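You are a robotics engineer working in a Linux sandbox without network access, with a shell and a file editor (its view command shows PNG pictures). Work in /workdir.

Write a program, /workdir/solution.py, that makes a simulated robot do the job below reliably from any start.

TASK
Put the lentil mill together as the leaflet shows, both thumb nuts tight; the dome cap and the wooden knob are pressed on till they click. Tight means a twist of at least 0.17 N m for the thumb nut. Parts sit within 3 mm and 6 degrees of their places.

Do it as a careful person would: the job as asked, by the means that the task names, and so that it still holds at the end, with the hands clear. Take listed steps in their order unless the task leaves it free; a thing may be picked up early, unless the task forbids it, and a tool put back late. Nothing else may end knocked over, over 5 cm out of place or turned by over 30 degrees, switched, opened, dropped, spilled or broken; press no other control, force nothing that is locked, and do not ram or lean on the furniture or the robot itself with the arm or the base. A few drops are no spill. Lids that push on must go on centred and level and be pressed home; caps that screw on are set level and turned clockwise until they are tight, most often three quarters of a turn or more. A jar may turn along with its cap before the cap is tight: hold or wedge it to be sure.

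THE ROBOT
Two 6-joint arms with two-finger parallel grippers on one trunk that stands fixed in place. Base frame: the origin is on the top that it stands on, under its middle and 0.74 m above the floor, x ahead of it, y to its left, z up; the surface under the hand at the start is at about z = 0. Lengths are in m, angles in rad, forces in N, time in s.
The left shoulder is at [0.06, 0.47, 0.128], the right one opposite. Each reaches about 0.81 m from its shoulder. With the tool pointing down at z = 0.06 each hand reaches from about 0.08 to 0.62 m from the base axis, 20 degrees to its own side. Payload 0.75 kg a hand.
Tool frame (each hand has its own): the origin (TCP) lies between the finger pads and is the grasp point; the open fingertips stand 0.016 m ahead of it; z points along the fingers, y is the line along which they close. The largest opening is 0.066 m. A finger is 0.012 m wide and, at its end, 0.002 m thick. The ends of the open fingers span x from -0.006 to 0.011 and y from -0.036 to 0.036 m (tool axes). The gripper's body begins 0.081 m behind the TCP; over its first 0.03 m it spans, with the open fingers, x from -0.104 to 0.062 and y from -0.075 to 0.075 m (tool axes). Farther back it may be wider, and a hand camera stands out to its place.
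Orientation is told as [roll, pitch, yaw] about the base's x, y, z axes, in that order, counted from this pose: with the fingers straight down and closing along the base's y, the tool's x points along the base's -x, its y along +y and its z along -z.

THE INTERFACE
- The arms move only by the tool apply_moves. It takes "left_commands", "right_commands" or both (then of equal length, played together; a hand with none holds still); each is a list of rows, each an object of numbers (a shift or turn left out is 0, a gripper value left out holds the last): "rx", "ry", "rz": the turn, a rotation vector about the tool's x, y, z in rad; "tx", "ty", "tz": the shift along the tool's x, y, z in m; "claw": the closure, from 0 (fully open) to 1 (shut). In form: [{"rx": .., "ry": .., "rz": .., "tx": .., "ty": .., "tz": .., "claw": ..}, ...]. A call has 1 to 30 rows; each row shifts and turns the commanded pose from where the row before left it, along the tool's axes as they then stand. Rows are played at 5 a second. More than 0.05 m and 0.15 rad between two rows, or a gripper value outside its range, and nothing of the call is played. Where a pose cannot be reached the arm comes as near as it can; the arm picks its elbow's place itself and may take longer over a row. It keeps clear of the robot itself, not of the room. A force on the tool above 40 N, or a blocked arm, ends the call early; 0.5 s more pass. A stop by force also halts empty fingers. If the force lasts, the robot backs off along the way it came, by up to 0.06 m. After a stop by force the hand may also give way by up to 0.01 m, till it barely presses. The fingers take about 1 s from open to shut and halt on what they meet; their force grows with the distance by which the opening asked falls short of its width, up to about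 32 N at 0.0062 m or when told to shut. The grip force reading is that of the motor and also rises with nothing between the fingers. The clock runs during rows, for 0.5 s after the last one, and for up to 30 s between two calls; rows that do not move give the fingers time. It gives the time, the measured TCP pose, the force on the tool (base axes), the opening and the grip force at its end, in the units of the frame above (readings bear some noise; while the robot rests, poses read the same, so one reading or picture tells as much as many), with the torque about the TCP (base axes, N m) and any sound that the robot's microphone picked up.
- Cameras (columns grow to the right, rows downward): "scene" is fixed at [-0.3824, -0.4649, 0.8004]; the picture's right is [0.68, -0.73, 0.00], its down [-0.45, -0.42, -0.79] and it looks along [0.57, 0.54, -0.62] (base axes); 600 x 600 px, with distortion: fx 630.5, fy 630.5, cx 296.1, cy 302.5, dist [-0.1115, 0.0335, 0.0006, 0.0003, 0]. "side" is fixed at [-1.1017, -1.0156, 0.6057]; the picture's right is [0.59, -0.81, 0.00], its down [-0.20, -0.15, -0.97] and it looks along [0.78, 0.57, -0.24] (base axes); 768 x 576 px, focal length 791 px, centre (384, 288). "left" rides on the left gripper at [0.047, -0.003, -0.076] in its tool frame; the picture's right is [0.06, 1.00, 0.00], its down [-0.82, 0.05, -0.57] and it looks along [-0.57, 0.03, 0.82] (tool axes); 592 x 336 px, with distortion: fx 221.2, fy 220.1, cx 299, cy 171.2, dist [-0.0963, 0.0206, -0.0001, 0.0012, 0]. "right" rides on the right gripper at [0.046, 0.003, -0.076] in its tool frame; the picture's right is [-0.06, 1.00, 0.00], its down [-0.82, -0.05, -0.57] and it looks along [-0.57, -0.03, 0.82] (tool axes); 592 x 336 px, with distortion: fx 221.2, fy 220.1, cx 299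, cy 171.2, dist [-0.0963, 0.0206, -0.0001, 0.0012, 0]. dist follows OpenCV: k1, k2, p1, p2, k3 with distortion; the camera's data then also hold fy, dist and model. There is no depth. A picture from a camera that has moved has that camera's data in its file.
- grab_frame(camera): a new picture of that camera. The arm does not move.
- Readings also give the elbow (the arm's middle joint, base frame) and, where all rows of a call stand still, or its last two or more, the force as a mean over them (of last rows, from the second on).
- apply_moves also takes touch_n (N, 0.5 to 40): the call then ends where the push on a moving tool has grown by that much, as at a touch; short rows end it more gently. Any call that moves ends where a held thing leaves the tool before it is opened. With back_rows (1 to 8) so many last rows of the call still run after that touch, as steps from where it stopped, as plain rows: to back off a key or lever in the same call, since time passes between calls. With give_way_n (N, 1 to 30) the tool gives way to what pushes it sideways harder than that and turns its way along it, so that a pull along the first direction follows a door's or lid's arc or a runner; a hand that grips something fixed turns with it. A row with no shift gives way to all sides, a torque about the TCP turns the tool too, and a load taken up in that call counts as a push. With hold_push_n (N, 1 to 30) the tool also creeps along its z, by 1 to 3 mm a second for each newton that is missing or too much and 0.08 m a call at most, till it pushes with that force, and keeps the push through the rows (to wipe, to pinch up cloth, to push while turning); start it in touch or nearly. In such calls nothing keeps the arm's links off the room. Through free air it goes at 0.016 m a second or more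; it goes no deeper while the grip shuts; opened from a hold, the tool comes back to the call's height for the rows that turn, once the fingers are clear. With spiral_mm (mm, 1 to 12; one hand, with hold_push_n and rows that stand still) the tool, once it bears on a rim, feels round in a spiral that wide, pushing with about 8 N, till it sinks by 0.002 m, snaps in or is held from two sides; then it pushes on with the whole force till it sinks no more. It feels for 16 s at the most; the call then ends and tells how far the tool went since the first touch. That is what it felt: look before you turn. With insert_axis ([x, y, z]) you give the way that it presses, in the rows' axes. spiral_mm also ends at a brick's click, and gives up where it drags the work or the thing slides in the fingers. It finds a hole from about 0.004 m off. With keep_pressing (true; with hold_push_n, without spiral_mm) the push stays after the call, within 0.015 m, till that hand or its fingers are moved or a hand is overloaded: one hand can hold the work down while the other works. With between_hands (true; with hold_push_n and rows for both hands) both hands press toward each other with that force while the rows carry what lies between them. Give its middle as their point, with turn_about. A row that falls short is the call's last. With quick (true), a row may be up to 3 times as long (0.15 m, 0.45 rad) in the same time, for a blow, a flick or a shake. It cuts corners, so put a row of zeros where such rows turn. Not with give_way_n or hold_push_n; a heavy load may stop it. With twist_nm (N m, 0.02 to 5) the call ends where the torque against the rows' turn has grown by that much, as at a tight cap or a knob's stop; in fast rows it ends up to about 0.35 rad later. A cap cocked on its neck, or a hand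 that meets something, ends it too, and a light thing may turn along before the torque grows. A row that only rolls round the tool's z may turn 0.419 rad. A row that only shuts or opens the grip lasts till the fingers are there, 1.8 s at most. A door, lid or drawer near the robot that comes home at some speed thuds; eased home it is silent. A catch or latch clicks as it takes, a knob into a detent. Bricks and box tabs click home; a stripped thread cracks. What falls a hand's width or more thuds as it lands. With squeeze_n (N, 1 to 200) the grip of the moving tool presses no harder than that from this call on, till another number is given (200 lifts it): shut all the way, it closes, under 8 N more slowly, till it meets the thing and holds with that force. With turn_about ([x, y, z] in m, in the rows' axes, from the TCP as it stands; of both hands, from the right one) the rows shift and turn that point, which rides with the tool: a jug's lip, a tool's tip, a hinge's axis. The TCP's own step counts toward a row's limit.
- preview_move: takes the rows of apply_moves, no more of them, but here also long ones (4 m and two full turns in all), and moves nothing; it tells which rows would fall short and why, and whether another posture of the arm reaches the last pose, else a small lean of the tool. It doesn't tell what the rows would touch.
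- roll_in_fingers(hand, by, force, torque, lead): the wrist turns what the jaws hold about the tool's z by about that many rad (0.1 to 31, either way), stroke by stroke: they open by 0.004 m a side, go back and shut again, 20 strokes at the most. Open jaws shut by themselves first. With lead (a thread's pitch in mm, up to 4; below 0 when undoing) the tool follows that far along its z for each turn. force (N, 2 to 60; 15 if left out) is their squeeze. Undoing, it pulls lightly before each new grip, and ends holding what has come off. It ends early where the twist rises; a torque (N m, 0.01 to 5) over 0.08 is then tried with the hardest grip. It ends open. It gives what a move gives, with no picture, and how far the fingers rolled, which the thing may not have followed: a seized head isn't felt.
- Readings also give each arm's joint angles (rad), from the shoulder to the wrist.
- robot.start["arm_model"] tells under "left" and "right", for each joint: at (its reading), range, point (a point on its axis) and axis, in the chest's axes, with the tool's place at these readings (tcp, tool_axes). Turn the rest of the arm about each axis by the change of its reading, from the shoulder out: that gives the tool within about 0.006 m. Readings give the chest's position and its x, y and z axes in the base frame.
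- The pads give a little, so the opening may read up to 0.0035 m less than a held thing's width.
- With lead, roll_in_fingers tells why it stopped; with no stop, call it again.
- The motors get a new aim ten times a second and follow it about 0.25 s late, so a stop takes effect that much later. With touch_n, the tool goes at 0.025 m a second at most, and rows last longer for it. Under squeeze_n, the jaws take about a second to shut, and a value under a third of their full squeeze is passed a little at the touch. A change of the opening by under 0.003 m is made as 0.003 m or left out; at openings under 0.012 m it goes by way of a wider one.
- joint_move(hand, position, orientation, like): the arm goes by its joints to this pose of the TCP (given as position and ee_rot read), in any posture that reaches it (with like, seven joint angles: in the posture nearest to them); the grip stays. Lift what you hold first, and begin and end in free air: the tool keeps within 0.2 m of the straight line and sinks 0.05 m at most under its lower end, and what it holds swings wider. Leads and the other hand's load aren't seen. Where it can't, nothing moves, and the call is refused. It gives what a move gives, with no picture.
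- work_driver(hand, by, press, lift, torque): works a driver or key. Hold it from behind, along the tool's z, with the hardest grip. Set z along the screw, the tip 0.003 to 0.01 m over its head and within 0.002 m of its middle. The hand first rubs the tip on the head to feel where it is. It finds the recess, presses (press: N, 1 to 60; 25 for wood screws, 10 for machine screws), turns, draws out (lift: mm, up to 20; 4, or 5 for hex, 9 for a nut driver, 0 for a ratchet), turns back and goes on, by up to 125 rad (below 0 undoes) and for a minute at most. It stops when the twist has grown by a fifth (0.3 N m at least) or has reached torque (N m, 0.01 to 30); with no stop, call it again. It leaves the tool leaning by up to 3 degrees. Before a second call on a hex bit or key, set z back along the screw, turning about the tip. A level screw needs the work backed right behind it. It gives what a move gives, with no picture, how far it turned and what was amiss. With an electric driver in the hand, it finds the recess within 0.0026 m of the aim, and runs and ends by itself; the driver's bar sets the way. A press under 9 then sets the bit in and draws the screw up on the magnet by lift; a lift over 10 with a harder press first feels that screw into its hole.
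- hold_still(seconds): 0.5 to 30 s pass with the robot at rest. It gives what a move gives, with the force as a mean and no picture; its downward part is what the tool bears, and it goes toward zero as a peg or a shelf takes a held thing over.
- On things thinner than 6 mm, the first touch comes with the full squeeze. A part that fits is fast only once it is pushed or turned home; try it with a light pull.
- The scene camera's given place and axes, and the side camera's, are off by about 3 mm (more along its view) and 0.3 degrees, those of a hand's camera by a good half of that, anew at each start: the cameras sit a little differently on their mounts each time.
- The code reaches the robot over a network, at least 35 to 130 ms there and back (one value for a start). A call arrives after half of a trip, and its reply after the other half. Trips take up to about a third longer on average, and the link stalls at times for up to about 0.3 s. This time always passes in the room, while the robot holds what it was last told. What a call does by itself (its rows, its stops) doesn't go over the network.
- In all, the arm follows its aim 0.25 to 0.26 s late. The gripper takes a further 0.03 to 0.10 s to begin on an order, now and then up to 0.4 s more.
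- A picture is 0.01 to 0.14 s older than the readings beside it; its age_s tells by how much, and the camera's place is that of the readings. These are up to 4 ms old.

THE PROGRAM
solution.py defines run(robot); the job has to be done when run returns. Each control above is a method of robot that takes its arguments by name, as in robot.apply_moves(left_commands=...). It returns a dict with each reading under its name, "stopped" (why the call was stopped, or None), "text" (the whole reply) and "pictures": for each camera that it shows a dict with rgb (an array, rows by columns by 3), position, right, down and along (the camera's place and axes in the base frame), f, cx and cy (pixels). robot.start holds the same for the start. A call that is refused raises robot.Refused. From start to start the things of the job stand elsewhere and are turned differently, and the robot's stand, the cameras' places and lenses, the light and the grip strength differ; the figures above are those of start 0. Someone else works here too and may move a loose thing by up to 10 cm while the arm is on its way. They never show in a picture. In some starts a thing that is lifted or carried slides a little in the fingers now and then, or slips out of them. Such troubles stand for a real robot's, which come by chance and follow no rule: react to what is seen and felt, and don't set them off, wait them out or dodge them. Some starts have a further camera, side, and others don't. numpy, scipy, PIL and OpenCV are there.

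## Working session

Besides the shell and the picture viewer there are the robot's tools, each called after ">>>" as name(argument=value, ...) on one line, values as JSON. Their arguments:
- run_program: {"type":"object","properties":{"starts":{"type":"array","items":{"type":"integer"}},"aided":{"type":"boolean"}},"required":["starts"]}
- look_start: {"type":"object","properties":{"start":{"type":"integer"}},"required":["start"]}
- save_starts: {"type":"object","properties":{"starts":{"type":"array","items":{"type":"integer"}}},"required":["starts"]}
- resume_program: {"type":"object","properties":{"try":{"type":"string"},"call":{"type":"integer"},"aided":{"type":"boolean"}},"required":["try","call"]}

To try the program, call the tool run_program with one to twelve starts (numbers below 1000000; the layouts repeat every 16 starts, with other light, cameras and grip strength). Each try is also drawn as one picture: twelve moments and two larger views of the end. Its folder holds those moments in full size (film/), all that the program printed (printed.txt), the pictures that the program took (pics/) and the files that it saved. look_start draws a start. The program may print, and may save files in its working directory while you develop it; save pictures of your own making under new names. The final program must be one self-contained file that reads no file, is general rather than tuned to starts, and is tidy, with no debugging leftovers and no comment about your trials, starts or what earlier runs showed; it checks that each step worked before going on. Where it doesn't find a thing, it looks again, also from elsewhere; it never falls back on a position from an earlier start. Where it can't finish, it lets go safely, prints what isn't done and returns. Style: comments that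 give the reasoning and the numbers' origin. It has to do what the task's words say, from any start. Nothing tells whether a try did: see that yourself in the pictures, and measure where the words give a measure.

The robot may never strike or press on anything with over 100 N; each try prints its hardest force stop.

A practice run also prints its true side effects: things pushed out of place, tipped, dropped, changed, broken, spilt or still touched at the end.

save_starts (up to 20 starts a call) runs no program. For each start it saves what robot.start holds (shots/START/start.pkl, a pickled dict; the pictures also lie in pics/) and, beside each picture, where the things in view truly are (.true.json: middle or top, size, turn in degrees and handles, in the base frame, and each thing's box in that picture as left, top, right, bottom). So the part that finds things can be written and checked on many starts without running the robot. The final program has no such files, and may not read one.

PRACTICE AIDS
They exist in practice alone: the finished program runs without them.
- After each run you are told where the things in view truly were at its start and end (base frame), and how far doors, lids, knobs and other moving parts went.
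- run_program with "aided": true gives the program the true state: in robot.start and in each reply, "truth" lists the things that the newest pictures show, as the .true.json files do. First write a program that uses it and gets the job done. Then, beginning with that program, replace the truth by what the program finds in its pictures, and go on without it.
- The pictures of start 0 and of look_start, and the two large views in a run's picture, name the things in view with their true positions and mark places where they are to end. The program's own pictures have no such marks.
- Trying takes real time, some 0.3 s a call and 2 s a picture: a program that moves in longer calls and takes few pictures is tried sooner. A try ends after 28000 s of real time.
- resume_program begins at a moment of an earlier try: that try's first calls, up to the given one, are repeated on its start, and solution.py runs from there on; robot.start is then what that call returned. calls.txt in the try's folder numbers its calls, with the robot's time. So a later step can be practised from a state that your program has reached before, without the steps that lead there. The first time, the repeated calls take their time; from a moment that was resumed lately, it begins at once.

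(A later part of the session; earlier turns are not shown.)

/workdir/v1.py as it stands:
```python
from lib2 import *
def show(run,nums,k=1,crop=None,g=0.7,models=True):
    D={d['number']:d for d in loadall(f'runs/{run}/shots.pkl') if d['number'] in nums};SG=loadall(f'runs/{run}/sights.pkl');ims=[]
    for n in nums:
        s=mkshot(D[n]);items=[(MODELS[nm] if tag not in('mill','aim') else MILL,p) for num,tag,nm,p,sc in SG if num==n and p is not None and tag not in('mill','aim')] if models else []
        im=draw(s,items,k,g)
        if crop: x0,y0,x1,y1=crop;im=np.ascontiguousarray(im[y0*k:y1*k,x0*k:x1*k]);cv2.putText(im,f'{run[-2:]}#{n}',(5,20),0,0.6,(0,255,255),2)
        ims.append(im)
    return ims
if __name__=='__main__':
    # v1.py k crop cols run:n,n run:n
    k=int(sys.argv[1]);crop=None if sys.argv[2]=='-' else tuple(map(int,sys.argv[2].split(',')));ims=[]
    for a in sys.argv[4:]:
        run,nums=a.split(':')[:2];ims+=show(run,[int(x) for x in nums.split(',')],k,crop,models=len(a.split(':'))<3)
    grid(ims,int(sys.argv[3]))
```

```bash
cd /workdir; cat src/g_plan.py src/i_hand.py
```

```text
# ----------------------------------------------------------------------------
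# Room for the hand, and ways to hold a part
# ----------------------------------------------------------------------------

def hull_planes(corners):
    return np.unique(ConvexHull(np.array(corners) * MM).equations.round(6), axis=0)


def box_corners(x, y, z):
    return [(a, b, c) for a in x for b in y for c in z]


# Convex pieces of the gripper (mm, tool's frame; a finger's y counts outward from its pad).
FINGER_TIP = np.array([(-4, 0, 16), (8, 0, 16)]) * MM
FINGER_SOLIDS = [hull_planes(box_corners((-4, 8), (0, 2.5), (16.5,)) + box_corners((-6, 11), (0, 5), (6,))
                             + box_corners((-22, 18), (0, 32), (-44,))),
                 hull_planes(box_corners((-22, 25), (0, 33), (-44,)) + box_corners((-27, 25), (0, 51), (-52, -81)))]
# The fingers' rail, the wrist, a bracket on one side and the camera on the other.
BODY = [box_corners((-30, 28), (-76, 76), (-80, -112)), box_corners((-34, 34), (-34, 34), (-112, -230)),
        box_corners((-106, 0), (-28, 28), (-98, -160)), box_corners((28, 66), (-20, 20), (-66, -100))]
BODY_CORNERS, BODY_SOLIDS = np.vstack(BODY) * MM, [hull_planes(corners) for corners in BODY]


def outside(planes, points):
    """At least how far the nearest of points (3 by n) lies outside a convex solid."""
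    return (planes[:, :3] @ points + planes[:, 3:]).max(0).min(initial=1.0)


def room(tool, opening, points, load=None):
    """The least gap between points and the hand at tool; load is a held part's hull in the tool's frame."""
    local = tool[:3, :3].T @ (points - tool[:3, 3]).T
    local = local[:, (local[0] ** 2 + local[1] ** 2 < 0.15 ** 2) & (local[2] < (0.04 if load is None else 0.13))]
    folded = np.array([local[0], np.abs(local[1]) - opening / 2, local[2]])
    gaps = [outside(planes, folded) for planes in FINGER_SOLIDS] + [outside(planes, local) for planes in BODY_SOLIDS]
    gaps.append(apply(tool, BODY_CORNERS)[:, 2].min())   # the table
    return min(gaps + ([] if load is None else [outside(load, local)]))


def grip_pose(hold, spin, pitch, floors=()):
    """The tool in the part's frame, with the point of hold 7 mm up from the fingertips.

    These stay above each of floors, given as a normal and a height along it, or else above that of hold.
    """
    R = hand_axes(spin, pitch)
    tool = frame(hold.point - R @ (hold.ahead, 0, 9 * MM), R)
    tips = np.vstack([FINGER_TIP + (0, side * (hold.jaws / 2 + 2.5 * MM), 0) for side in (-1, 1)])
    for normal, height in floors or [(UP, hold.floor)]:
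        way = normal - R[:, 1] * (normal @ R[:, 1])   # the part stays midway between the fingers
        tool[:3, 3] += way * max(0.0, height - (apply(tool, tips) @ normal).min()) / (way @ normal)
    return tool


Grip = namedtuple('Grip', 'strain hold tool')
LEAN_COST = 3.0   # strain per rad of the hand's lean


def grips_for(kind, holds, before=UP, after=UP):
    """The grips, easiest first, for a part whose direction before points up when it is taken, and after when it is left.

    To tip it, the hand leans half that turn one way at first, and as far the other way in the end.
    """
    grips = []
    for hold in holds:
        floors = [(UP, hold.floor) if up[2] > 0.95 else (up, (kind.cloud @ up).min() + 2 * MM) for up in (before, after)]
        for spin in hold.spins:
            ups = np.array([before, after]) @ turn((0, 0, spin))
            askew = np.abs(ups[:, 1]).max()   # of the closing axis; it is best level
            for lean in hold.leans if askew < (0.55 if kind is CRANK else 0.2) else ():
                tool = grip_pose(hold, spin, np.arctan2(*ups.sum(0)[::2]) + lean, floors)
                strain = LEAN_COST * (abs(lean) + askew) + hold.across * abs(np.sin(spin)) + (hold is not holds[0])
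                grips.append(Grip(strain, hold, tool))
    return sorted(grips, key=lambda grip: grip.strain)


# The robot's camera post stands on the base's origin and leans back.
POST = np.array([(r * np.cos(a) - 0.2 * z, r * np.sin(a), z) for a in np.arange(0, 6.2, np.pi / 8)
                 for r, z in [(0.055, 0.02), (0.055, 0.04)] + [(0.03, z) for z in np.arange(0.06, 0.5, 0.02)]])

LEAFLET_CLOUD = np.array([np.array(LEAFLET_SIZE) * (s, y, s) for s in np.linspace(0, 1, 28)
                          for y in np.linspace(-1, 1, 35)]) * MM
MILL_CLOUD = np.vstack([MILL.cloud(), lattice((FRONT * MM, -FRONT * MM), (-0.085, 0.085), DECK * MM)])
BLOCK_CLOUD = BLOCK.cloud()
# Another job's tools and boxes lie at the right, from 0.37 m beside the mill on; none is over 0.06 m high.
NEIGHBOURS = lattice((-0.2, 0.2), (-0.45, -0.37), 0.06, 0.015)
WALL_Y = 0.50   # the room's wall, from the mill, less a margin


class Part:
    """One of the parts. seat is where it belongs in the mill's frame, place where it is or last was."""

    def __init__(self, kind, seat):
        self.kind, self.seat, self.place = kind, seat, None
        self.state = 'missing'   # or 'loose' on the table, 'held', 'perched' on the mill but not home, 'fitted'
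        self.on_stud = False     # a nut's thread has been started
        self.tumbled = False     # it may have fallen over

    def lose(self):
        self.state, self.tumbled = 'missing', True

    @property
    def cloud(self):
        return apply(self.place, self.kind.cloud)

    def alike(self, place):
        """Of the poses that look like place, the one that is headed most like the part's own."""
        turned = yaw_of(inverse(place) @ self.place)
        return place @ frame(yaw=turned - wrap(turned, 2 * np.pi / self.kind.fold) if self.kind.fold else turned)


class Bench:
    """What stands where, and how the arms get about among it."""

    def __init__(self, robot):
        self.robot, self.rig = robot, Rig(robot.start)
        self.arms = self.left, self.right = [Arm(robot, side, self.rig) for side in SIDES]
        self.parts, self.leaflet, self.block = [Part(*step) for step in STEPS], None, None

    def part(self, kind):
        return next(part for part in self.parts if part.kind is kind)

    def those(self, *states):
        return [part for part in self.parts if part.state in states]

    def unseen_height(self):
        """How high the parts stand whose places are not known."""
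        return max([0.0] + [part.kind.top(rest) + 0.005 for part in self.those('missing') for rest in part.kind.rests])

    def clutter(self, without=None, more=()):
        """Points on everything but the part without, which has room around it even among the neighbours."""
        neighbours = apply(self.rig.mill, NEIGHBOURS)
        if without is not None and without.state == 'loose':
            neighbours = neighbours[cKDTree(without.cloud[:, :2]).query(neighbours[:, :2])[0] > 0.03]
        clouds = [apply(self.rig.mill, MILL_CLOUD), neighbours, POST, *more]
        clouds += [part.cloud for part in self.those('loose', 'perched', 'fitted') if part is not without]
        if self.leaflet is not None:
            clouds.append(apply(self.leaflet, LEAFLET_CLOUD))
        if self.block is not None:
            clouds.append(apply(self.block, BLOCK_CLOUD))
        return np.vstack(clouds)

    def off_wall(self, arm, q, tool):
        """The upper arm (0.3 m long, some 0.06 by 0.1 m thick) leans back toward the wall when the hand is near."""
        elbow = arm.chain.shoulder[1] + (0.3 * np.sin(-q[1]) + 0.03) * np.sin(q[0]) + 0.05 * abs(np.cos(q[0]))
        return self.rig.mill[1, 3] + WALL_Y - max(elbow, apply(tool, BODY_CORNERS)[:, 1].max() + 0.005)

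    def strain(self, arm, tool, opening, clutter, rise):
        """How ill a pose suits, with a straight way up by rise: 0 at best, infinite if it can't be had."""
        q, above = arm.rough(tool), arm.rough(lifted(tool, rise))
        if q is None or above is None or min(self.off_wall(arm, q, tool), self.off_wall(arm, above, tool)) < 0:
            return np.inf
        # What lies lower than the fingertips is no matter.
        clutter = clutter[clutter[:, 2] > apply(tool, FINGER_TIP)[:, 2].min() - 1.2 * MM]
        gaps = 1.0
        for share in (0, 0.5, 1):
            gaps = min(gaps, room(lifted(tool, rise * share), opening, clutter))
            if gaps < 1.5 * MM:
                return np.inf
        return 3 * max(0.0, 1 - gaps / 0.009) ** 2 + 0.02 * q[5] ** 4 + 5 * max(0.0, 0.8 - above[2])

    def cruising(self, arm, q):
        """A posture high over everything, near the readings q."""
        x, y, _ = arm.chain.shoulder
        reach = np.clip(np.hypot(*(self.rig.tool(arm.side, q)[:2, 3] - (x, y))), 0.35, 0.46)
        return np.r_[q[0], arm.rough(frame((x + reach, y, 0.25), hand_axes()))[1:5], q[5]]

    def route(self, arm, goal, opening):
        """Stops (joint readings) on a free way to the readings goal."""
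        clutter, load = self.clutter(), None
        if arm.held:
            corners = apply(arm.grip, arm.held.kind.cloud)
            load = ConvexHull(corners).equations

        def freedom(q):
            tool = self.rig.tool(arm.side, q)
            low = apply(tool, corners if arm.held else FINGER_TIP)[:, 2].min() - self.unseen_height()
            return min(room(tool, opening, clutter, load), low, self.off_wall(arm, q, tool) + 0.02)

        def detours(q):
            up = arm.rough(lifted(self.rig.tool(arm.side, q), 0.04))
            high = self.cruising(arm, q)
            return [way for way in ([], [up], [high], [up, high]) if all(stop is not None for stop in way)]

        ends = [(self.rig.tool(arm.side, q)[:3, 3], freedom(q)) for q in (arm.q, goal)]
        ways = [out + back[::-1] + [goal] for out in detours(arm.q) for back in detours(goal)]
        best = (-np.inf, None)
        for way in sorted(ways, key=lambda way: np.abs(np.diff([arm.q] + way, axis=0))[:, :3].sum() + 0.01 * len(way)):
            spare = np.inf
            for a, b in zip([arm.q] + way, way):
                for q in np.linspace(a, b, 2 + int(np.abs(b - a).max() / 0.04))[1:]:
                    if spare > best[0]:
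                        # 20 mm all the way, but near an end no more than there is at that end.
                        at = self.rig.tool(arm.side, q)[:3, 3]
                        wanted = min([0.02] + [free - 0.002 + 0.2 * np.linalg.norm(at - end) for end, free in ends])
                        spare = min(spare, freedom(q) - wanted)
            if spare >= 0:
                return way
            best = max(best, (spare, way), key=lambda pair: pair[0])
        log('   tight route', best[0] * 1e3)  # DEV
        if best[0] < -0.012:
            raise Trouble('no free way for the hand')
        return best[1]

    def travel(self, arm, tool, width=None):
        goal = tool if tool.ndim == 1 else arm.need(tool)
        arm.anchor()
        arm.swing(self.route(arm, goal, max(arm.opening, width or 0)), width=width)

    def make_way(self, arm):
        """Sends the other arm home."""
        other = self.right if arm is self.left else self.left
        if np.abs(other.q - other.home).max() > 0.05:
            self.travel(other, other.home)

    def rise_clear(self, arm):
        """Draws the hand, and what it holds, straight up from among the things beside it."""
        tool, clutter = arm.pose, self.clutter()
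        lowest = np.vstack([FINGER_TIP] + ([apply(arm.grip, arm.held.kind.cloud)] if arm.held else []))
        beside = clutter[np.hypot(*(clutter[:, :2] - tool[:2, 3]).T) < 0.04, 2]
        rise = min(0.12, beside.max(initial=self.unseen_height()) + 0.012 - apply(tool, lowest)[:, 2].min())
        while rise > 0.002 and arm.rough(lifted(tool, rise), 0.0) is None:
            rise -= 0.01
        if rise > 0.002:
            arm.glide(lifted(tool, rise), rest=0)


# ----------------------------------------------------------------------------
# Taking a part, and putting it down
# ----------------------------------------------------------------------------

# A way to carry a part: the hand takes it by hold with the tool at grip (part's frame) and brings it to place.
Plan = namedtuple('Plan', 'strain arm hold grip place')
NO_PLAN = Plan(np.inf, None, None, None, None)


def easiest(*plans):
    return min(plans, key=lambda plan: plan.strain)


def headroom(kind, place, grip):
    """How far above its grip the hand waits: the fingertips 15 mm over the part."""
    return kind.top(place) - apply(place @ grip, FINGER_TIP)[:, 2].min() + 0.015


def headings(kind, up, count=12):
    """Poses all round in which a part rests at the origin with its direction up pointing up."""
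    axis = np.cross(up, UP)
    R = turn(unit(axis + (0, 1e-9, 0)) * np.arctan2(np.linalg.norm(axis), up[2]))
    return [frame(yaw=yaw) @ kind.resting(R) for yaw in 2 * half_turn(count)]


def next_ups(kind, up):
    """The directions to turn up next, for a fallen part that has up pointing up: the hand can tip it by 95 degrees."""
    if up[2] > -0.15:
        return [UP]
    if kind is CRANK:
        # On its back, the fingers can't get at its pin; set down askew, it rolls onto its side.
        return [unit((up[0], side, -0.87)) for side in (-0.5, 0.5)]
    return [side for side in (turn((0, 0, t))[0] for t in 2 * half_turn(12)) if side @ up > -0.1]


class Planner:
    """Weighs the ways to take one part, with everything else where it is now, and remembers what it has weighed."""

    def __init__(self, bench, part, more=()):
        self.bench, self.part, self.kind = bench, part, part.kind
        self.clutter, self.known = bench.clutter(part, more), {}

    def recall(self, weigh, arm, place, grip):
        key = weigh, arm, grip.hold, np.round(place @ grip.tool + 1e-7, 4).tobytes()
            self.known[key] = weigh(arm, place, grip)

    def on_table(self, arm, place, grip):
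        # Across the drawer the jaws have only 5 mm to spare, which can't be helped.
        points = np.vstack([self.clutter, apply(place, self.kind.cloud)]) if grip.hold.width < 0.05 else self.clutter
        return self.bench.strain(arm, place @ grip.tool, grip.hold.jaws, points, headroom(self.kind, place, grip.tool))

    def on_mill(self, arm, place, grip):
        if self.kind is DRAWER:
            return max(self.bench.strain(arm, place @ frame((x, 0, 0)) @ grip.tool, FULL_OPENING, self.clutter, 0.04)
                       for x in (-0.095, -0.041))
        return self.bench.strain(arm, place @ grip.tool, grip.hold.width + 0.008, self.clutter,
                                 WAYS_IN[self.kind][0] * MM + 0.015)

    def carry(self, arm, start, grips, ends, weigh_end, onward=None, best=NO_PLAN):
        """The easiest plan from start to one of ends, or best; onward gives the strain of what follows an end."""
        for grip in grips:
            if best.strain < grip.strain + 0.2:
                break
            first = grip.strain + self.recall(self.on_table, arm, start, grip)
            for end in ends if first < best.strain else ():
                strain = first + self.recall(weigh_end, arm, end, grip)
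                if strain < best.strain:
                    best = easiest(best, Plan(strain + (onward(end) if onward else 0), arm, grip.hold, grip.tool, end))
        return best

    def to_seat(self, start, turns=None):
        """The left hand fits every part: the mill stands within its easy reach, but not within the right one's."""
        if not stands(start):
            return NO_PLAN
        seat = self.bench.rig.mill @ self.part.seat
        ends = [seat @ frame(yaw=t) for t in (self.kind.turns() if turns is None else turns)]
        if 'grips' not in self.known:
            self.known['grips'] = grips_for(self.kind, self.kind.holds[:1])
        return self.carry(self.bench.left, start, self.known['grips'], ends, self.on_mill)

    def to_table(self, start, ups, spots, onward=None):
        """The easiest plan to bring the part to one of spots, the first ones rather, with one of ups pointing up."""
        ways = [(grips_for(self.kind, self.kind.holds, start[2, :3], up), headings(self.kind, up)) for up in ups]
        best = NO_PLAN
        for number, spot in enumerate(spots):
            if best.strain < 1 + 0.3 * number:
                break
            for grips, poses in ways:
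                for arm in self.bench.arms:
                    best = self.carry(arm, start, grips, [frame(spot) @ pose for pose in poses], self.on_table, onward, best)
        return best

    def onward(self, place):
        """The strain of the move that would follow from place."""
        alike = place[:3, 3] if stands(place) and not self.kind.fold else place
        key = np.round(alike, 3).tobytes()
            self.known[key] = (self.to_seat(place) if stands(place) else self.to_table(
                place, next_ups(self.kind, place[2, :3]), [place[:3, 3] * (1, 1, 0)])).strain

    def shift(self, shunned=None):
        """The easiest plan to set the part where it can be taken on from; a fallen one is tipped if that can be done."""
        start, spots = self.part.place, self.bench.spots(self.part)
        if shunned:
            spots = [spot for spot in spots if np.linalg.norm(spot - shunned.place[:3, 3]) > 0.1]
        plan = NO_PLAN if stands(start) else self.to_table(start, next_ups(self.kind, start[2, :3]), spots[:8])
        return plan if plan.strain < 4 else easiest(plan, self.to_table(start, [start[2, :3]], spots, self.onward))


class Handling(Finder):
    """Picking up and setting down, each checked by eye and by the fingers' opening."""

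    def lane(self):
        """The table that the drawer and the fingers on its sides pass over."""
        return apply(self.rig.mill, lattice((-0.175, -0.062), (-0.042, 0.042), 0.0, 0.006))

    def spots(self, part):
        """Free places on the table, those nearest to the middle between the arms first."""
        keep_lane = part.kind is not DRAWER and self.part(DRAWER).state != 'fitted'
        clutter = self.clutter(part, [self.lane()] if keep_lane else [])
        tree = cKDTree(clutter[clutter[:, 2] < 0.13, :2])
        places = lattice((0.14, 0.46), (-0.12, 0.42), 0.0, 0.02)
        radius = np.hypot(*apply(part.kind.resting(part.place[:3, :3]), part.kind.cloud).T[:2]).max()
        spare = tree.query(places[:, :2])[0] - radius
        cost = np.linalg.norm(places - (0.22, 0.04, 0), axis=1) - 2 * np.minimum(spare, 0.05)
        spots = []
        for index in np.argsort(cost):
            if spare[index] > 0.012 and all(np.linalg.norm(places[index] - spot) > 0.035 for spot in spots):
                spots.append(places[index])
        return spots[:25]

    def sight_loose(self, shot, part, reach):
        """Where a part on the table is, within reach px of where it was thought to be; None if it isn't there."""
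        kind = part.kind
        turns = half_turn(8) / 2 if kind.fold == 4 else half_turn(12) if kind is RING else (0,)
        guesses = [part.place @ frame(yaw=t) for t in turns]
        if kind.fold in (1, 2) or not stands(part.place):
            guesses += [nudge(part.place, np.r_[0, 0, 0, 0, 0, t]) for t in (-0.15, 0.15)]
        sight = self.sight_on_table(shot, kind, guesses, 0.02, reach)
        log_sight('loose', part, sight, shot)  # DEV
        if not sight or sight.score < 0.36:
            return None
        return part.alike(upright(sight.place) if stands(part.place) else sight.place)

    def sight_lugs(self, shot, pose, others):
        """The ring may have turned about its own axis in the fingers, which only its lugs tell."""
        others, info = others + [(RING_BODY, pose)], belief(shot, 0.0002, (0.002, 0.002, 0.03), pose[:3, :3].T)
        sights = [Sight(shot, RING_LUGS, pose @ frame(yaw=t), info, others=others, reaches=(2, 2))
                  for t in (0, -0.05, 0.05, -0.1, 0.1, -0.15, 0.15, -0.2, 0.2)]
        best = max(sights, key=lambda sight: sight.score)
        log('   turned', sights[0].score, best.score, best.count)  # DEV
        return best.pose if best.score > max(0.4, sights[0].score + 0.15) else pose

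    def sight_held(self, shot, arm, first=False):
        """Corrects the held part's pose in the hand."""
        mount, model, others = self.rig.mount(arm.side), arm.held.kind.model, self.screens(shot, arm.held)
        spread = ((0.0012, 0.0006, 0.001), (0.005, 0.005, 0.1)) if first else ((0.001, 0.0005, 0.0005), (0.005, 0.008, 0.03))
        sight = Sight(shot, model, inverse(mount) @ arm.grip, belief(shot, *spread, mount[:3, :3]), others=others)
        # It may also have slid down in the fingers, or turned between them. Such a looser fit
        # scores up to 0.11 better by chance alone, and 0.3 or more when the part has moved.
        pads = frame((0.002, 0, 0.009))
        guesses = [shot.tool @ frame((0, 0, slide)) @ pads @ frame(R=turn((0, t, 0))) @ inverse(pads) @ arm.grip
                   for slide in (-0.004, 0, 0.004, 0.008) for t in (0, -0.12, 0.12, -0.24, 0.24)]
        slid = seek(shot, model, guesses, belief(shot, (0.003, 0.0005, 0.003), (0.005, 0.1, 0.03), mount[:3, :3]),
                    5, others, 5)
        if slid and slid.score > sight.score + 0.13:
            log('   SLID', sight.score)  # DEV
            sight = slid
        if arm.held.kind is RING:
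            sight.pose = self.sight_lugs(shot, sight.pose, others)
        log_sight('held', arm.held, sight, shot, gap(mount @ sight.pose, arm.grip) * 1e3)  # DEV
        if sight.score > 0.3:
            arm.grip = mount @ sight.pose

    def close_on(self, arm, part, place, hold, grip):
        """From just above a part at place, brings the tool to grip (part's frame) and closes the fingers."""
        arm.arrive(place @ grip, 0.005 * UP)
        arm.fingers(0.0)
        log('   opening', arm.opening * 1e3, hold.width * 1e3, arm.reply[arm.side + '_finger_force'])  # DEV
        if not hold.fits(arm.opening):
            if part.state == 'loose':
                part.lose()
            arm.fingers(hold.jaws)
            raise Trouble('the fingers did not close on the %s' % part.kind.name)
        # The fingers have centred it; it still stands where it did, which tells its height and its lean.
        arm.held, arm.hold, arm.grip, part.state = part, hold, inverse(arm.pose) @ place, 'held'
        arm.grip[:3, 3] -= (0, apply(arm.grip, hold.point)[1], 0)

    def grasp(self, arm, *how):
        self.close_on(arm, *how)
        self.sight_held(arm.look(), arm, first=True)

    def take(self, part, plan):
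        """Picks up a loose part. Returns False, with the part's place corrected, if it lies otherwise than planned."""
        arm, planned, rise = plan.arm, part.place, headroom(part.kind, part.place, plan.grip)
        self.make_way(arm)
        self.travel(arm, lifted(planned @ plan.grip, rise), plan.hold.jaws)
        for reach in (24, 8):
            place = self.sight_loose(arm.look(), part, reach)
            if place is None:
                part.state = 'missing'
                raise Trouble('the %s is not where it was' % part.kind.name)
            self.put(part, part.kind.grounded(place, planned))
            if np.hypot(*gap(place, planned)[:2]) > 0.012 or abs(gap(place, planned)[5]) > 0.15:
                return False
            over = lifted(place @ plan.grip, rise)
            if np.hypot(*gap(over, arm.pose)[:2]) < 0.004 and abs(gap(over, arm.pose)[5]) < 0.05:
                break
            arm.glide(over, rest=2)
        self.grasp(arm, part, place, plan.hold, plan.grip)
        arm.glide(lifted(arm.pose, 0.03), rest=0)
        return True

    def let_go(self, arm, state, play=0.008):
        """Opens the fingers a little and draws the hand straight up."""
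        part = arm.held
        part.place = arm.pose @ arm.grip
        arm.relax()
        arm.fingers(min(FULL_OPENING, arm.hold.width + play))
        arm.held, part.state = None, state
        self.rise_clear(arm)

    def set_down(self, arm, place):
        """Stands the held part on the table."""
        part = arm.held
        self.travel(arm, lifted(place, 0.025) @ inverse(arm.grip))
        self.sight_held(arm.look(), arm)
        arm.glide(lifted(place, -0.002) @ inverse(arm.grip), speed=0.03)
        log('   set down', gap(place, arm.pose @ arm.grip) * 1e3)  # DEV
        self.let_go(arm, 'loose', play=0.012)
        part.place = part.kind.grounded(part.place, place)
        if part.tumbled:
            part.lose()   # it may have rolled, or fallen over again

    def put_aside(self, arm):
        """Sets the held part down wherever there is room, the same way up as it was taken."""
        part, grip = arm.held, Grip(0, arm.hold, inverse(arm.grip))
        planner, poses = Planner(self, part), headings(part.kind, UP if stands(part.place) else part.place[2, :3])
        places = [frame(spot) @ pose for spot in self.spots(part) for pose in poses]
        self.set_down(arm, min(places, key=lambda place: planner.on_table(arm, place, grip)))
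```

```bash
cd /workdir; export PYTHONPATH=/workdir:$PYTHONPATH OPENBLAS_NUM_THREADS=1; python3 v1.py 2 120,40,480,336 2 027_start60:42,43 027_start60:42,43:x
```

```text
(no output)
```

View /workdir/tmp/a.png

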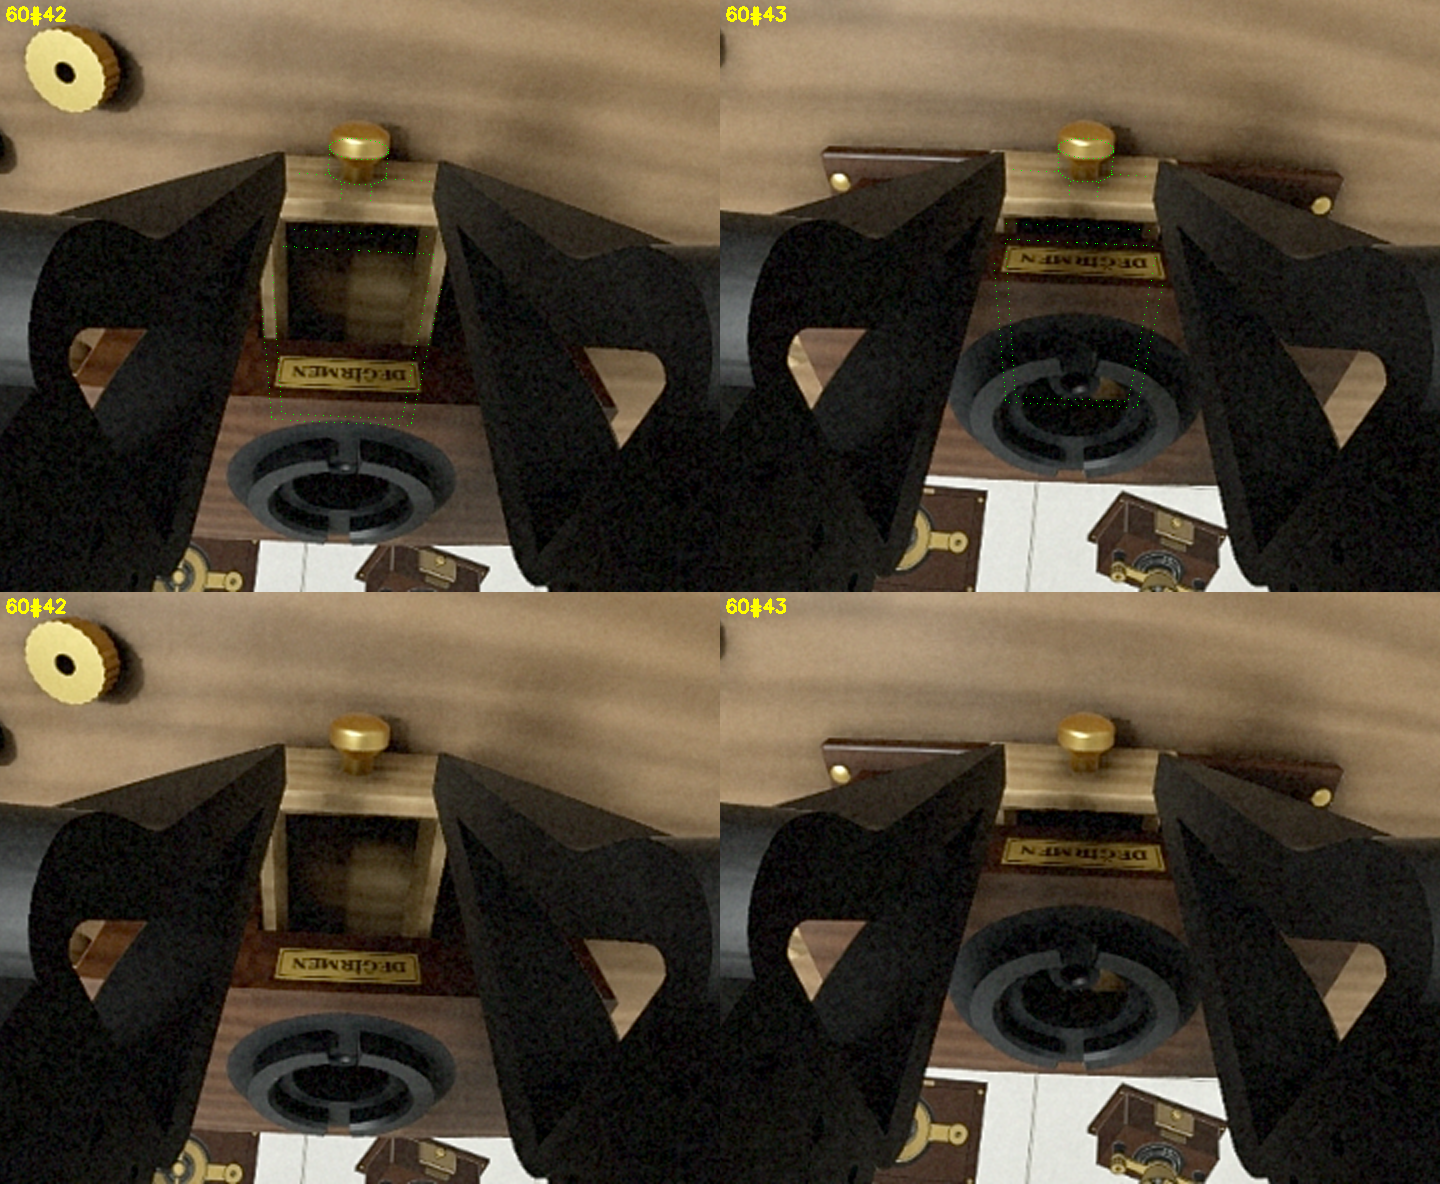

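```bash
cd /workdir; cat src/c_vision.py; cat off.py; cat lib2.py
```

```text
# ----------------------------------------------------------------------------
# Pictures, and fitting a model's edges to them
# ----------------------------------------------------------------------------

# Two convex hulls (blade, knuckle) that cover a finger as its camera sees it:
# mm in the tool's frame, y counted outward from the finger's inner face.
FINGER_HULLS = ([(8, -0.5, 17), (-4, 0.5, 13.6), (-26.6, 6.9, -59.7), (14.5, 3, -55), (18, 32, -44), (-14, 35, -58)],
                [(24, 8, -44), (25.4, 32, -45), (-2, 51, -51), (8, 34, -72), (-15, 10, -66)])


def edge_directions(image, free, scale=1.0):
    """Edge strength (0 to 1) times the cosine and sine of twice the edge normal's angle.

    scale is the picture's pixels per pixel of image.
    """
    gx, gy = (cv2.Sobel(image, cv2.CV_32F, *d, scale=0.125) for d in ((1, 0), (0, 1)))
    xx, yy, xy = (gx * gx).sum(2), (gy * gy).sum(2), (gx * gy).sum(2)
    floor = (scale * (2.5 + 0.045 * np.linalg.norm(image, axis=2))) ** 2
    field = np.dstack([xx - yy, 2 * xy]) * (free / (xx + yy + floor))[..., None]
    return cv2.GaussianBlur(field.astype(np.float32), (0, 0), 0.8)


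def stencil_of(pixels, normals):
    """Edge points as a template for edge_directions, and the pixel of its corner."""
    nx, ny = normals.T
    cells = np.round(pixels).astype(int)
    low, size = cells.min(0), np.ptp(cells, axis=0) + 1
    stencil = np.zeros((size[1], size[0], 2), np.float32)
    np.add.at(stencil, tuple((cells - low).T[::-1]), np.c_[nx * nx - ny * ny, 2 * nx * ny] / len(cells))
    return stencil, low


class Shot:
    """One picture. pose is the camera's believed pose in the base frame."""

    def __init__(self, picture):
        self.rgb = picture['rgb']
        self.image = cv2.GaussianBlur(self.rgb.astype(np.float32), (0, 0), 0.6)
        self.focal = np.array([picture['f'], picture.get('fy', picture['f'])], float)
        self.centre = np.array([picture['cx'], picture['cy']], float)
        self.dist = np.array(picture.get('dist', np.zeros(5)), float)
        u, _, v = np.linalg.svd(np.array([picture['right'], picture['down'], picture['along']], float).T)
        self.pose = frame(picture['position'], u @ v)
        self.free = np.ones(self.rgb.shape[:2], bool)
        self.field = self.tinted = None

    def project(self, points):
        """Pixels of points given in the camera's frame."""
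        depth = np.maximum(points[..., 2], 0.01)
        x, y = points[..., 0] / depth, points[..., 1] / depth
        k1, k2, p1, p2 = self.dist[:4]
        r2 = x * x + y * y
        k = 1 + np.minimum(r2, 4) * (k1 + k2 * np.minimum(r2, 4))
        return np.stack([x * k + 2 * p1 * x * y + p2 * (r2 + 2 * x * x),
                         y * k + 2 * p2 * x * y + p1 * (r2 + 2 * y * y)], -1) * self.focal + self.centre

    def shows(self, pixels, margin=3):
        height, width = self.free.shape
        u, v = pixels[..., 0], pixels[..., 1]
        inside = (u > margin) & (u < width - 1 - margin) & (v > margin) & (v < height - 1 - margin)
        return inside & self.free[np.clip(v + 0.5, 0, height - 1).astype(int),
                                  np.clip(u + 0.5, 0, width - 1).astype(int)]

    def mask_fingers(self, tool, opening):
        """Marks what the fingers cover; tool is the tool's pose in the camera's frame."""
        covered = np.zeros(self.free.shape, np.uint8)
        s = np.linspace(0, 1, 5)[:, None, None]
        for side in (-1, 1):
            for hull in FINGER_HULLS:
                corners = np.array(hull) * [MM, side * MM, MM] + [0, side * opening / 2, 0]
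                i, j = np.triu_indices(len(corners), 1)
                pixels = self.project(apply(tool, (corners[i] * s + corners[j] * (1 - s)).reshape(-1, 3)))
                cv2.fillConvexPoly(covered, cv2.convexHull(np.round(pixels).astype(np.int32)), 1)
        self.free = cv2.dilate(covered, np.ones((5, 5), np.uint8)) == 0

    def by_tint(self):
        """The shot in yellowness and brightness: a brass dome's outline is soft in the one, but sharp in the other."""
        if self.tinted is None:
            soft = cv2.GaussianBlur(self.image, (0, 0), 0.7)
            yellow = (soft[..., :2].mean(2) - soft[..., 2]) / (soft.mean(2) + 20)
            self.tinted = copy(self)
            self.tinted.image = np.dstack([250 * (yellow - np.median(yellow)), 0.7 * self.image.mean(2)])
            self.tinted.field = None
        return self.tinted

    def directions(self):
        if self.field is None:
            self.field = edge_directions(self.image, self.free)
        return self.field

    def sample(self, pixels):
        pixels = pixels.astype(np.float32)
        return cv2.remap(self.image, pixels[..., 0], pixels[..., 1], cv2.INTER_LINEAR,
                         borderMode=cv2.BORDER_REPLICATE)


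class Outline:
    """The edge points of a model that a shot should show, with the model at pose in the camera's frame."""

    def __init__(self, shot, model, pose, others=()):
        self.shot = shot
        eye = inverse(pose)[:3, 3]
        points, tangents = model.edges(eye)
        seen = apply(pose, points)
        pixels = shot.project(seen)
        along = shot.project(seen + tangents @ pose[:3, :3].T * 0.1 * MM) - pixels
        full = 0.1 * MM * shot.focal[0] / np.maximum(seen[:, 2], 0.01)
        keep = (seen[:, 2] > 0.02) & (np.linalg.norm(along, axis=1) > 0.2 * full)
        shown = shot.shows(pixels)
        self.share = shown[keep].sum() / max(1, keep.sum())   # of the model, in the picture and clear of the fingers
        keep &= shown
        keep[keep] = ~model.hides(points[keep], eye)
        for other, place in others:
            back = inverse(place)
            keep[keep] = ~other.hides(apply(back, seen[keep]), back[:3, 3])
        self.points, self.pixels = points[keep], pixels[keep]
        self.along = unit(along[keep])
        self.normals = self.along[:, ::-1] * [1, -1]

    def measure(self, reach):
        """Steps in brightness or colour across each edge point, within reach px: offsets and strengths."""
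        s = np.arange(-reach - 1.0, reach + 1.01, 0.5)
        line = self.pixels[:, None] + s[:, None] * self.normals[:, None]
        profile = sum(self.shot.sample(line + k * self.along[:, None]) for k in (-1.2, 0, 1.2)) / 3
        step = np.linalg.norm(profile[:, 2:] - profile[:, :-2], axis=2)
        a, b, c = step[:, :-2], step[:, 1:-1], step[:, 2:]
        peak = (b > a) & (b >= c) & self.shot.shows(line[:, 2:-2], 1)
        offsets = s[2:-2] + 0.25 * (a - c) / np.minimum(a - 2 * b + c, -1e-6) * peak
        # Grain and wood figure both grow with brightness, so a step counts relative to it.
        strength = b / (2.5 + 0.045 * np.linalg.norm(profile[:, 2:-2], axis=2)) * peak
        return offsets, strength

    def match(self, reach):
        """For each point the likeliest edge: its offset in px and a weight from 0 to 1."""
        offsets, strength = self.measure(reach)
        trust = strength ** 2 / (strength ** 2 + 1.0)
        best = (trust * np.exp(-1.0 * (offsets / reach) ** 2)).argmax(1)
        rows = np.arange(len(best))
        return offsets[rows, best], trust[rows, best]

    def slide(self, reach):
        """How well the points lie on like-directed edges, for every shift of up to reach px."""
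        field = cv2.copyMakeBorder(self.shot.directions(), reach, reach, reach, reach, cv2.BORDER_CONSTANT)
        stencil, (u, v) = stencil_of(self.pixels, self.normals)
        patch = field[v:v + stencil.shape[0] + 2 * reach, u:u + stencil.shape[1] + 2 * reach]
        return cv2.matchTemplate(patch, stencil, cv2.TM_CCORR)


def pose_rows(outline, pose):
    """How far each edge point moves across its edge (px) with nudge(pose, step)."""
    arms = outline.points @ pose[:3, :3].T
    seen = arms + pose[:3, 3]
    base = outline.shot.project(seen)
    shift = np.stack([((outline.shot.project(seen + 1e-5 * e) - base) * outline.normals).sum(1)
                      for e in np.eye(3)], 1) / 1e-5
    return np.hstack([shift, np.cross(arms, shift)])


def belief(shot, shift, spin, axes=None):
    """Prior information for a pose in the camera's frame, from its spread along the base's (or other) axes."""
    spread = np.r_[np.broadcast_to(shift, 3), np.broadcast_to(spin, 3)]
    B = np.kron(np.eye(2), shot.pose[:3, :3] if axes is None else axes)
    return B.T @ np.diag(spread ** -2.0) @ B


class Sight:
    """A model fitted to a shot, starting from pose (camera's frame) and drawn toward prior by info.

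    score is the share of the expected edges that the picture bears out.
    """

    def __init__(self, shot, model, pose, info, prior=None, others=(), reaches=(4, 3, 2, 2)):
        prior = pose if prior is None else prior
        self.shot, self.pose, self.info = shot, pose, np.zeros((6, 6))
        self.score, self.count, self.share = 0.0, 0, 0.0
        for reach in reaches:
            outline = Outline(shot, model, self.pose, others)
            if len(outline.points) < 12:
                self.score = 0.0
                return
            offsets, trust = outline.match(reach)
            J, step = pose_rows(outline, self.pose), np.zeros(6)
            # Edges scatter by 0.25 px, but neighbours err alike: each counts as good to 1 px only.
            for width in (reach, reach / 2, reach / 3):
                weight = trust / (1 + ((offsets - J @ step) / width) ** 2) ** 2
                self.info = J.T @ (J * weight[:, None])
                step = np.linalg.solve(self.info + info, J.T @ (weight * offsets) - info @ gap(self.pose, prior))
            self.pose = nudge(self.pose, step)
            left = offsets - J @ step
            self.score = float(np.mean(trust * np.exp(-(left / 0.7) ** 2)))
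            self.count, self.share = len(left), outline.share

    @property
    def place(self):
        return self.shot.pose @ self.pose

    def evidence(self):
        """The edges borne out beyond chance: this ranks poses that show more or less of the model."""
        return (self.score - 0.3) * self.count


WIDE = (8, 6, 4, 3, 2, 2)   # px; for a large thing whose size in the picture is unsure


def seek(shot, model, guesses, info, reach, others=(), tries=2, reaches=(4, 3, 2, 2), rank=lambda sight: sight.score):
    """Slides each guess (base frame) over the shot by up to reach px, fits the best few, and gives the best by rank."""
    found = []
    for guess in guesses:
        pose = inverse(shot.pose) @ guess
        outline = Outline(shot, model, pose, others)
        if len(outline.points) >= 12:
            scores = outline.slide(reach)
            row, column = np.unravel_index(scores.argmax(), scores.shape)
            found.append((scores[row, column], outline, pose, np.array([column, row]) - reach))
    sights = []
    for _, outline, pose, shift in sorted(found, key=lambda f: -f[0])[:tries]:
        J = pose_rows(outline, pose)
        step = np.linalg.solve(J.T @ J + info, J.T @ (outline.normals @ shift))
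        sights.append(Sight(shot, model, nudge(pose, step), info, pose, others, reaches))
    return max(sights, key=rank, default=None)


class TopView:
    """The table in a shot, drawn as from straight above, 1 mm to the pixel, for finding flat outlines."""

    LEVEL = 0.015   # the height that is drawn true

    def __init__(self, shot, area, blockers):
        """area is the lowest and highest (x, y) to draw; what the hull of each cloud in blockers covers is left out."""
        self.eye = shot.pose[:3, 3]
        self.corner = np.maximum(area[0], self.eye[:2] - 0.25)
        x, y = np.meshgrid(*[np.arange(low, max(low + 0.01, high), MM)
                             for low, high in zip(self.corner, np.minimum(area[1], self.eye[:2] + 0.25))])
        seen = apply(inverse(shot.pose), np.dstack([x, y, np.full(x.shape, self.LEVEL)]))
        pixels, scale = shot.project(seen), shot.focal[0] * MM / np.linalg.norm(seen, axis=2)
        free = (shot.shows(pixels) & (seen[..., 2] > 0.02)).astype(np.uint8)
        for cloud in blockers:
            grown = (self.eye[2] - self.LEVEL) / np.maximum(self.eye[2] - cloud[:, 2:], 0.02)
            shadow = (self.eye[:2] + (cloud[:, :2] - self.eye[:2]) * grown - self.corner) / MM
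            cv2.fillConvexPoly(free, cv2.convexHull(np.round(shadow).astype(np.int32)), 0)
        free = cv2.erode(free, np.ones((7, 7)))
        left, top, width, height = cv2.boundingRect(free)
        crop = np.s_[top:top + height + 1, left:left + width + 1]
        self.corner = self.corner + np.array([left, top]) * MM
        self.field = edge_directions(shot.sample(pixels[crop]), free[crop], scale[crop].clip(max=1.2))

    def peaks(self, points, tangents, yaws, count):
        """The count best (score, x, y, yaw) for a level outline, given in its part's frame but at its true height."""
        grown = (self.eye[2] - self.LEVEL) / (self.eye[2] - points[:, 2].mean())
        margin = int(np.hypot(*points.T[:2]).max() * grown / MM) + 2
        field = cv2.copyMakeBorder(self.field, margin, margin, margin, margin, cv2.BORDER_CONSTANT)
        height, width = self.field.shape[:2]
        best, heading = np.zeros((2, height, width), np.float32)
        for yaw in yaws:
            R = turn((0, 0, yaw))
            stencil, low = stencil_of((points @ R.T)[:, :2] * grown / MM, np.cross(tangents @ R.T, UP)[:, :2])
            u, v = low + margin
            scores = cv2.matchTemplate(field[v:v + height + len(stencil) - 1, u:u + width + stencil.shape[1] - 1],
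                                       stencil, cv2.TM_CCORR)
            heading[scores > best] = yaw
            best = np.maximum(best, scores)
        return self.best_of(best, heading, grown, margin, count)

    def leaning_peaks(self, points, tangents, count):
        """The same for a tall round thing, given by its edges as seen from its -x: it leans away from the camera."""
        height, width = self.field.shape[:2]
        foot = complex(*(self.eye[:2] - self.corner)) / MM
        cells = np.arange(width) + 1j * np.arange(height)[:, None] - foot
        bearing, scores = cells / (np.abs(cells) + 1e-9), np.zeros((height, width), np.float32)
        for (x, y, z), tangent in zip(points, tangents):
            at = foot + (cells + bearing * complex(x, y) / MM) * (self.eye[2] - self.LEVEL) / max(0.02, self.eye[2] - z)
            field = cv2.remap(self.field, np.dstack([at.real, at.imag]).astype(np.float32), None, cv2.INTER_LINEAR)
            along = (bearing * complex(tangent[0] + tangent[2], tangent[1])) ** 2
            scores -= (field[..., 0] * along.real + field[..., 1] * along.imag) / len(points)
        return self.best_of(scores, 0 * scores, 1.0, 12, count)

    def best_of(self, scores, heading, grown, apart, count):
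        found = []
        for _ in range(count):
            _, score, _, (u, v) = cv2.minMaxLoc(scores)
            at = self.eye[:2] + (self.corner + np.array([u, v]) * MM - self.eye[:2]) / grown
            found.append((score, *at, heading[v, u]))
            cv2.circle(scores, (u, v), apart, 0, -1)
        return found
from lib2 import *
import zlib,base64,time
src=open('devlog.py').read();exec(src[src.index('def restore'):src.index('def log_rig')])
def Counted(r,n): return r
def job_at(run,call=None):
    D=loadall(f'runs/{run}/states.pkl');d=D[-1] if call is None else [x for x in D if x['call']==call][0]
    return restore(None,base64.b64encode(zlib.compress(pickle.dumps(d))))[0]
def why(job,arm,tool,opening,clutter,rise):
    q,above=arm.rough(tool),arm.rough(lifted(tool,rise))
    if q is None or above is None:
        o=arm.chain.outline(tool);return 'reach%s'%('' if o is None else np.round(o-job.rig.errors(arm.side)[:6],2))
    if min(job.off_wall(arm,q,tool),job.off_wall(arm,above,tool))<0: return 'wall'
    c=clutter[clutter[:,2]>apply(tool,FINGER_TIP)[:,2].min()-1.2*MM]
    return 'gap %.1f'%(1e3*min(room(lifted(tool,rise*s),opening,c) for s in(0,.5,1)))
import pickle,sys,numpy as np,glob,cv2;cv2.setNumThreads(1)
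exec(''.join(open(f).read() for f in sorted(glob.glob('/workdir/src/[a-y]_*.py'))))
np.set_printoptions(suppress=True,precision=3,linewidth=200)
def loadall(p):
    o=[]
    with open(p,'rb') as f:
        while 1:
            try:o.append(pickle.load(f))
            except EOFError: return o
st=pickle.load(open('/workdir/shots/0/start.pkl','rb'));ch={s:Chain(st,s) for s in SIDES}
def log(*a): pass
from vw import grid,gam
def mkshot(d):
    s=Shot.__new__(Shot);s.rgb=cv2.imdecode(d['png'],1);s.image=cv2.GaussianBlur(s.rgb.astype(np.float32),(0,0),0.6)
    for k in('focal','centre','dist','pose','side','q','opening','tool','number','truth','tag'): setattr(s,k,d.get(k))
    s.free=np.ones(s.rgb.shape[:2],bool);s.field=s.tinted=None
    if s.side: s.mask_fingers(inverse(s.pose)@s.tool,s.opening)
    return s
def shots_of(run): return {d['number']:mkshot(d) for d in loadall(f'/workdir/runs/{run}/shots.pkl')}
def draw(s,items,k=1,g=0.7):
    im=cv2.resize(gam(np.ascontiguousarray(s.rgb[:,:,::-1]),g),None,fx=k,fy=k,interpolation=cv2.INTER_CUBIC)
    for n,(model,pose) in enumerate(items):
        for u,v in Outline(s,model,pose).pixels: im[int((v+.5)*k),int((u+.5)*k)]=[(0,255,0),(255,0,255),(0,255,255),(255,255,0)][n%4]
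    cv2.putText(im,str(s.number),(5,20),0,0.6,(0,255,255),2)
    return im
MODELS={k.name:k.model for k,_ in STEPS};MODELS['']=MILL
def shots_in(run,lo=0,hi=10**9,tags=None):
    o={}
    with open(f'/workdir/runs/{run}/shots.pkl','rb') as f:
        while 1:
            try: d=pickle.load(f)
            except EOFError: return o
            if d['number']>hi: return o
            if d['number']>=lo and (tags is None or d['tag'] in tags): o[d['number']]=mkshot(d)
```

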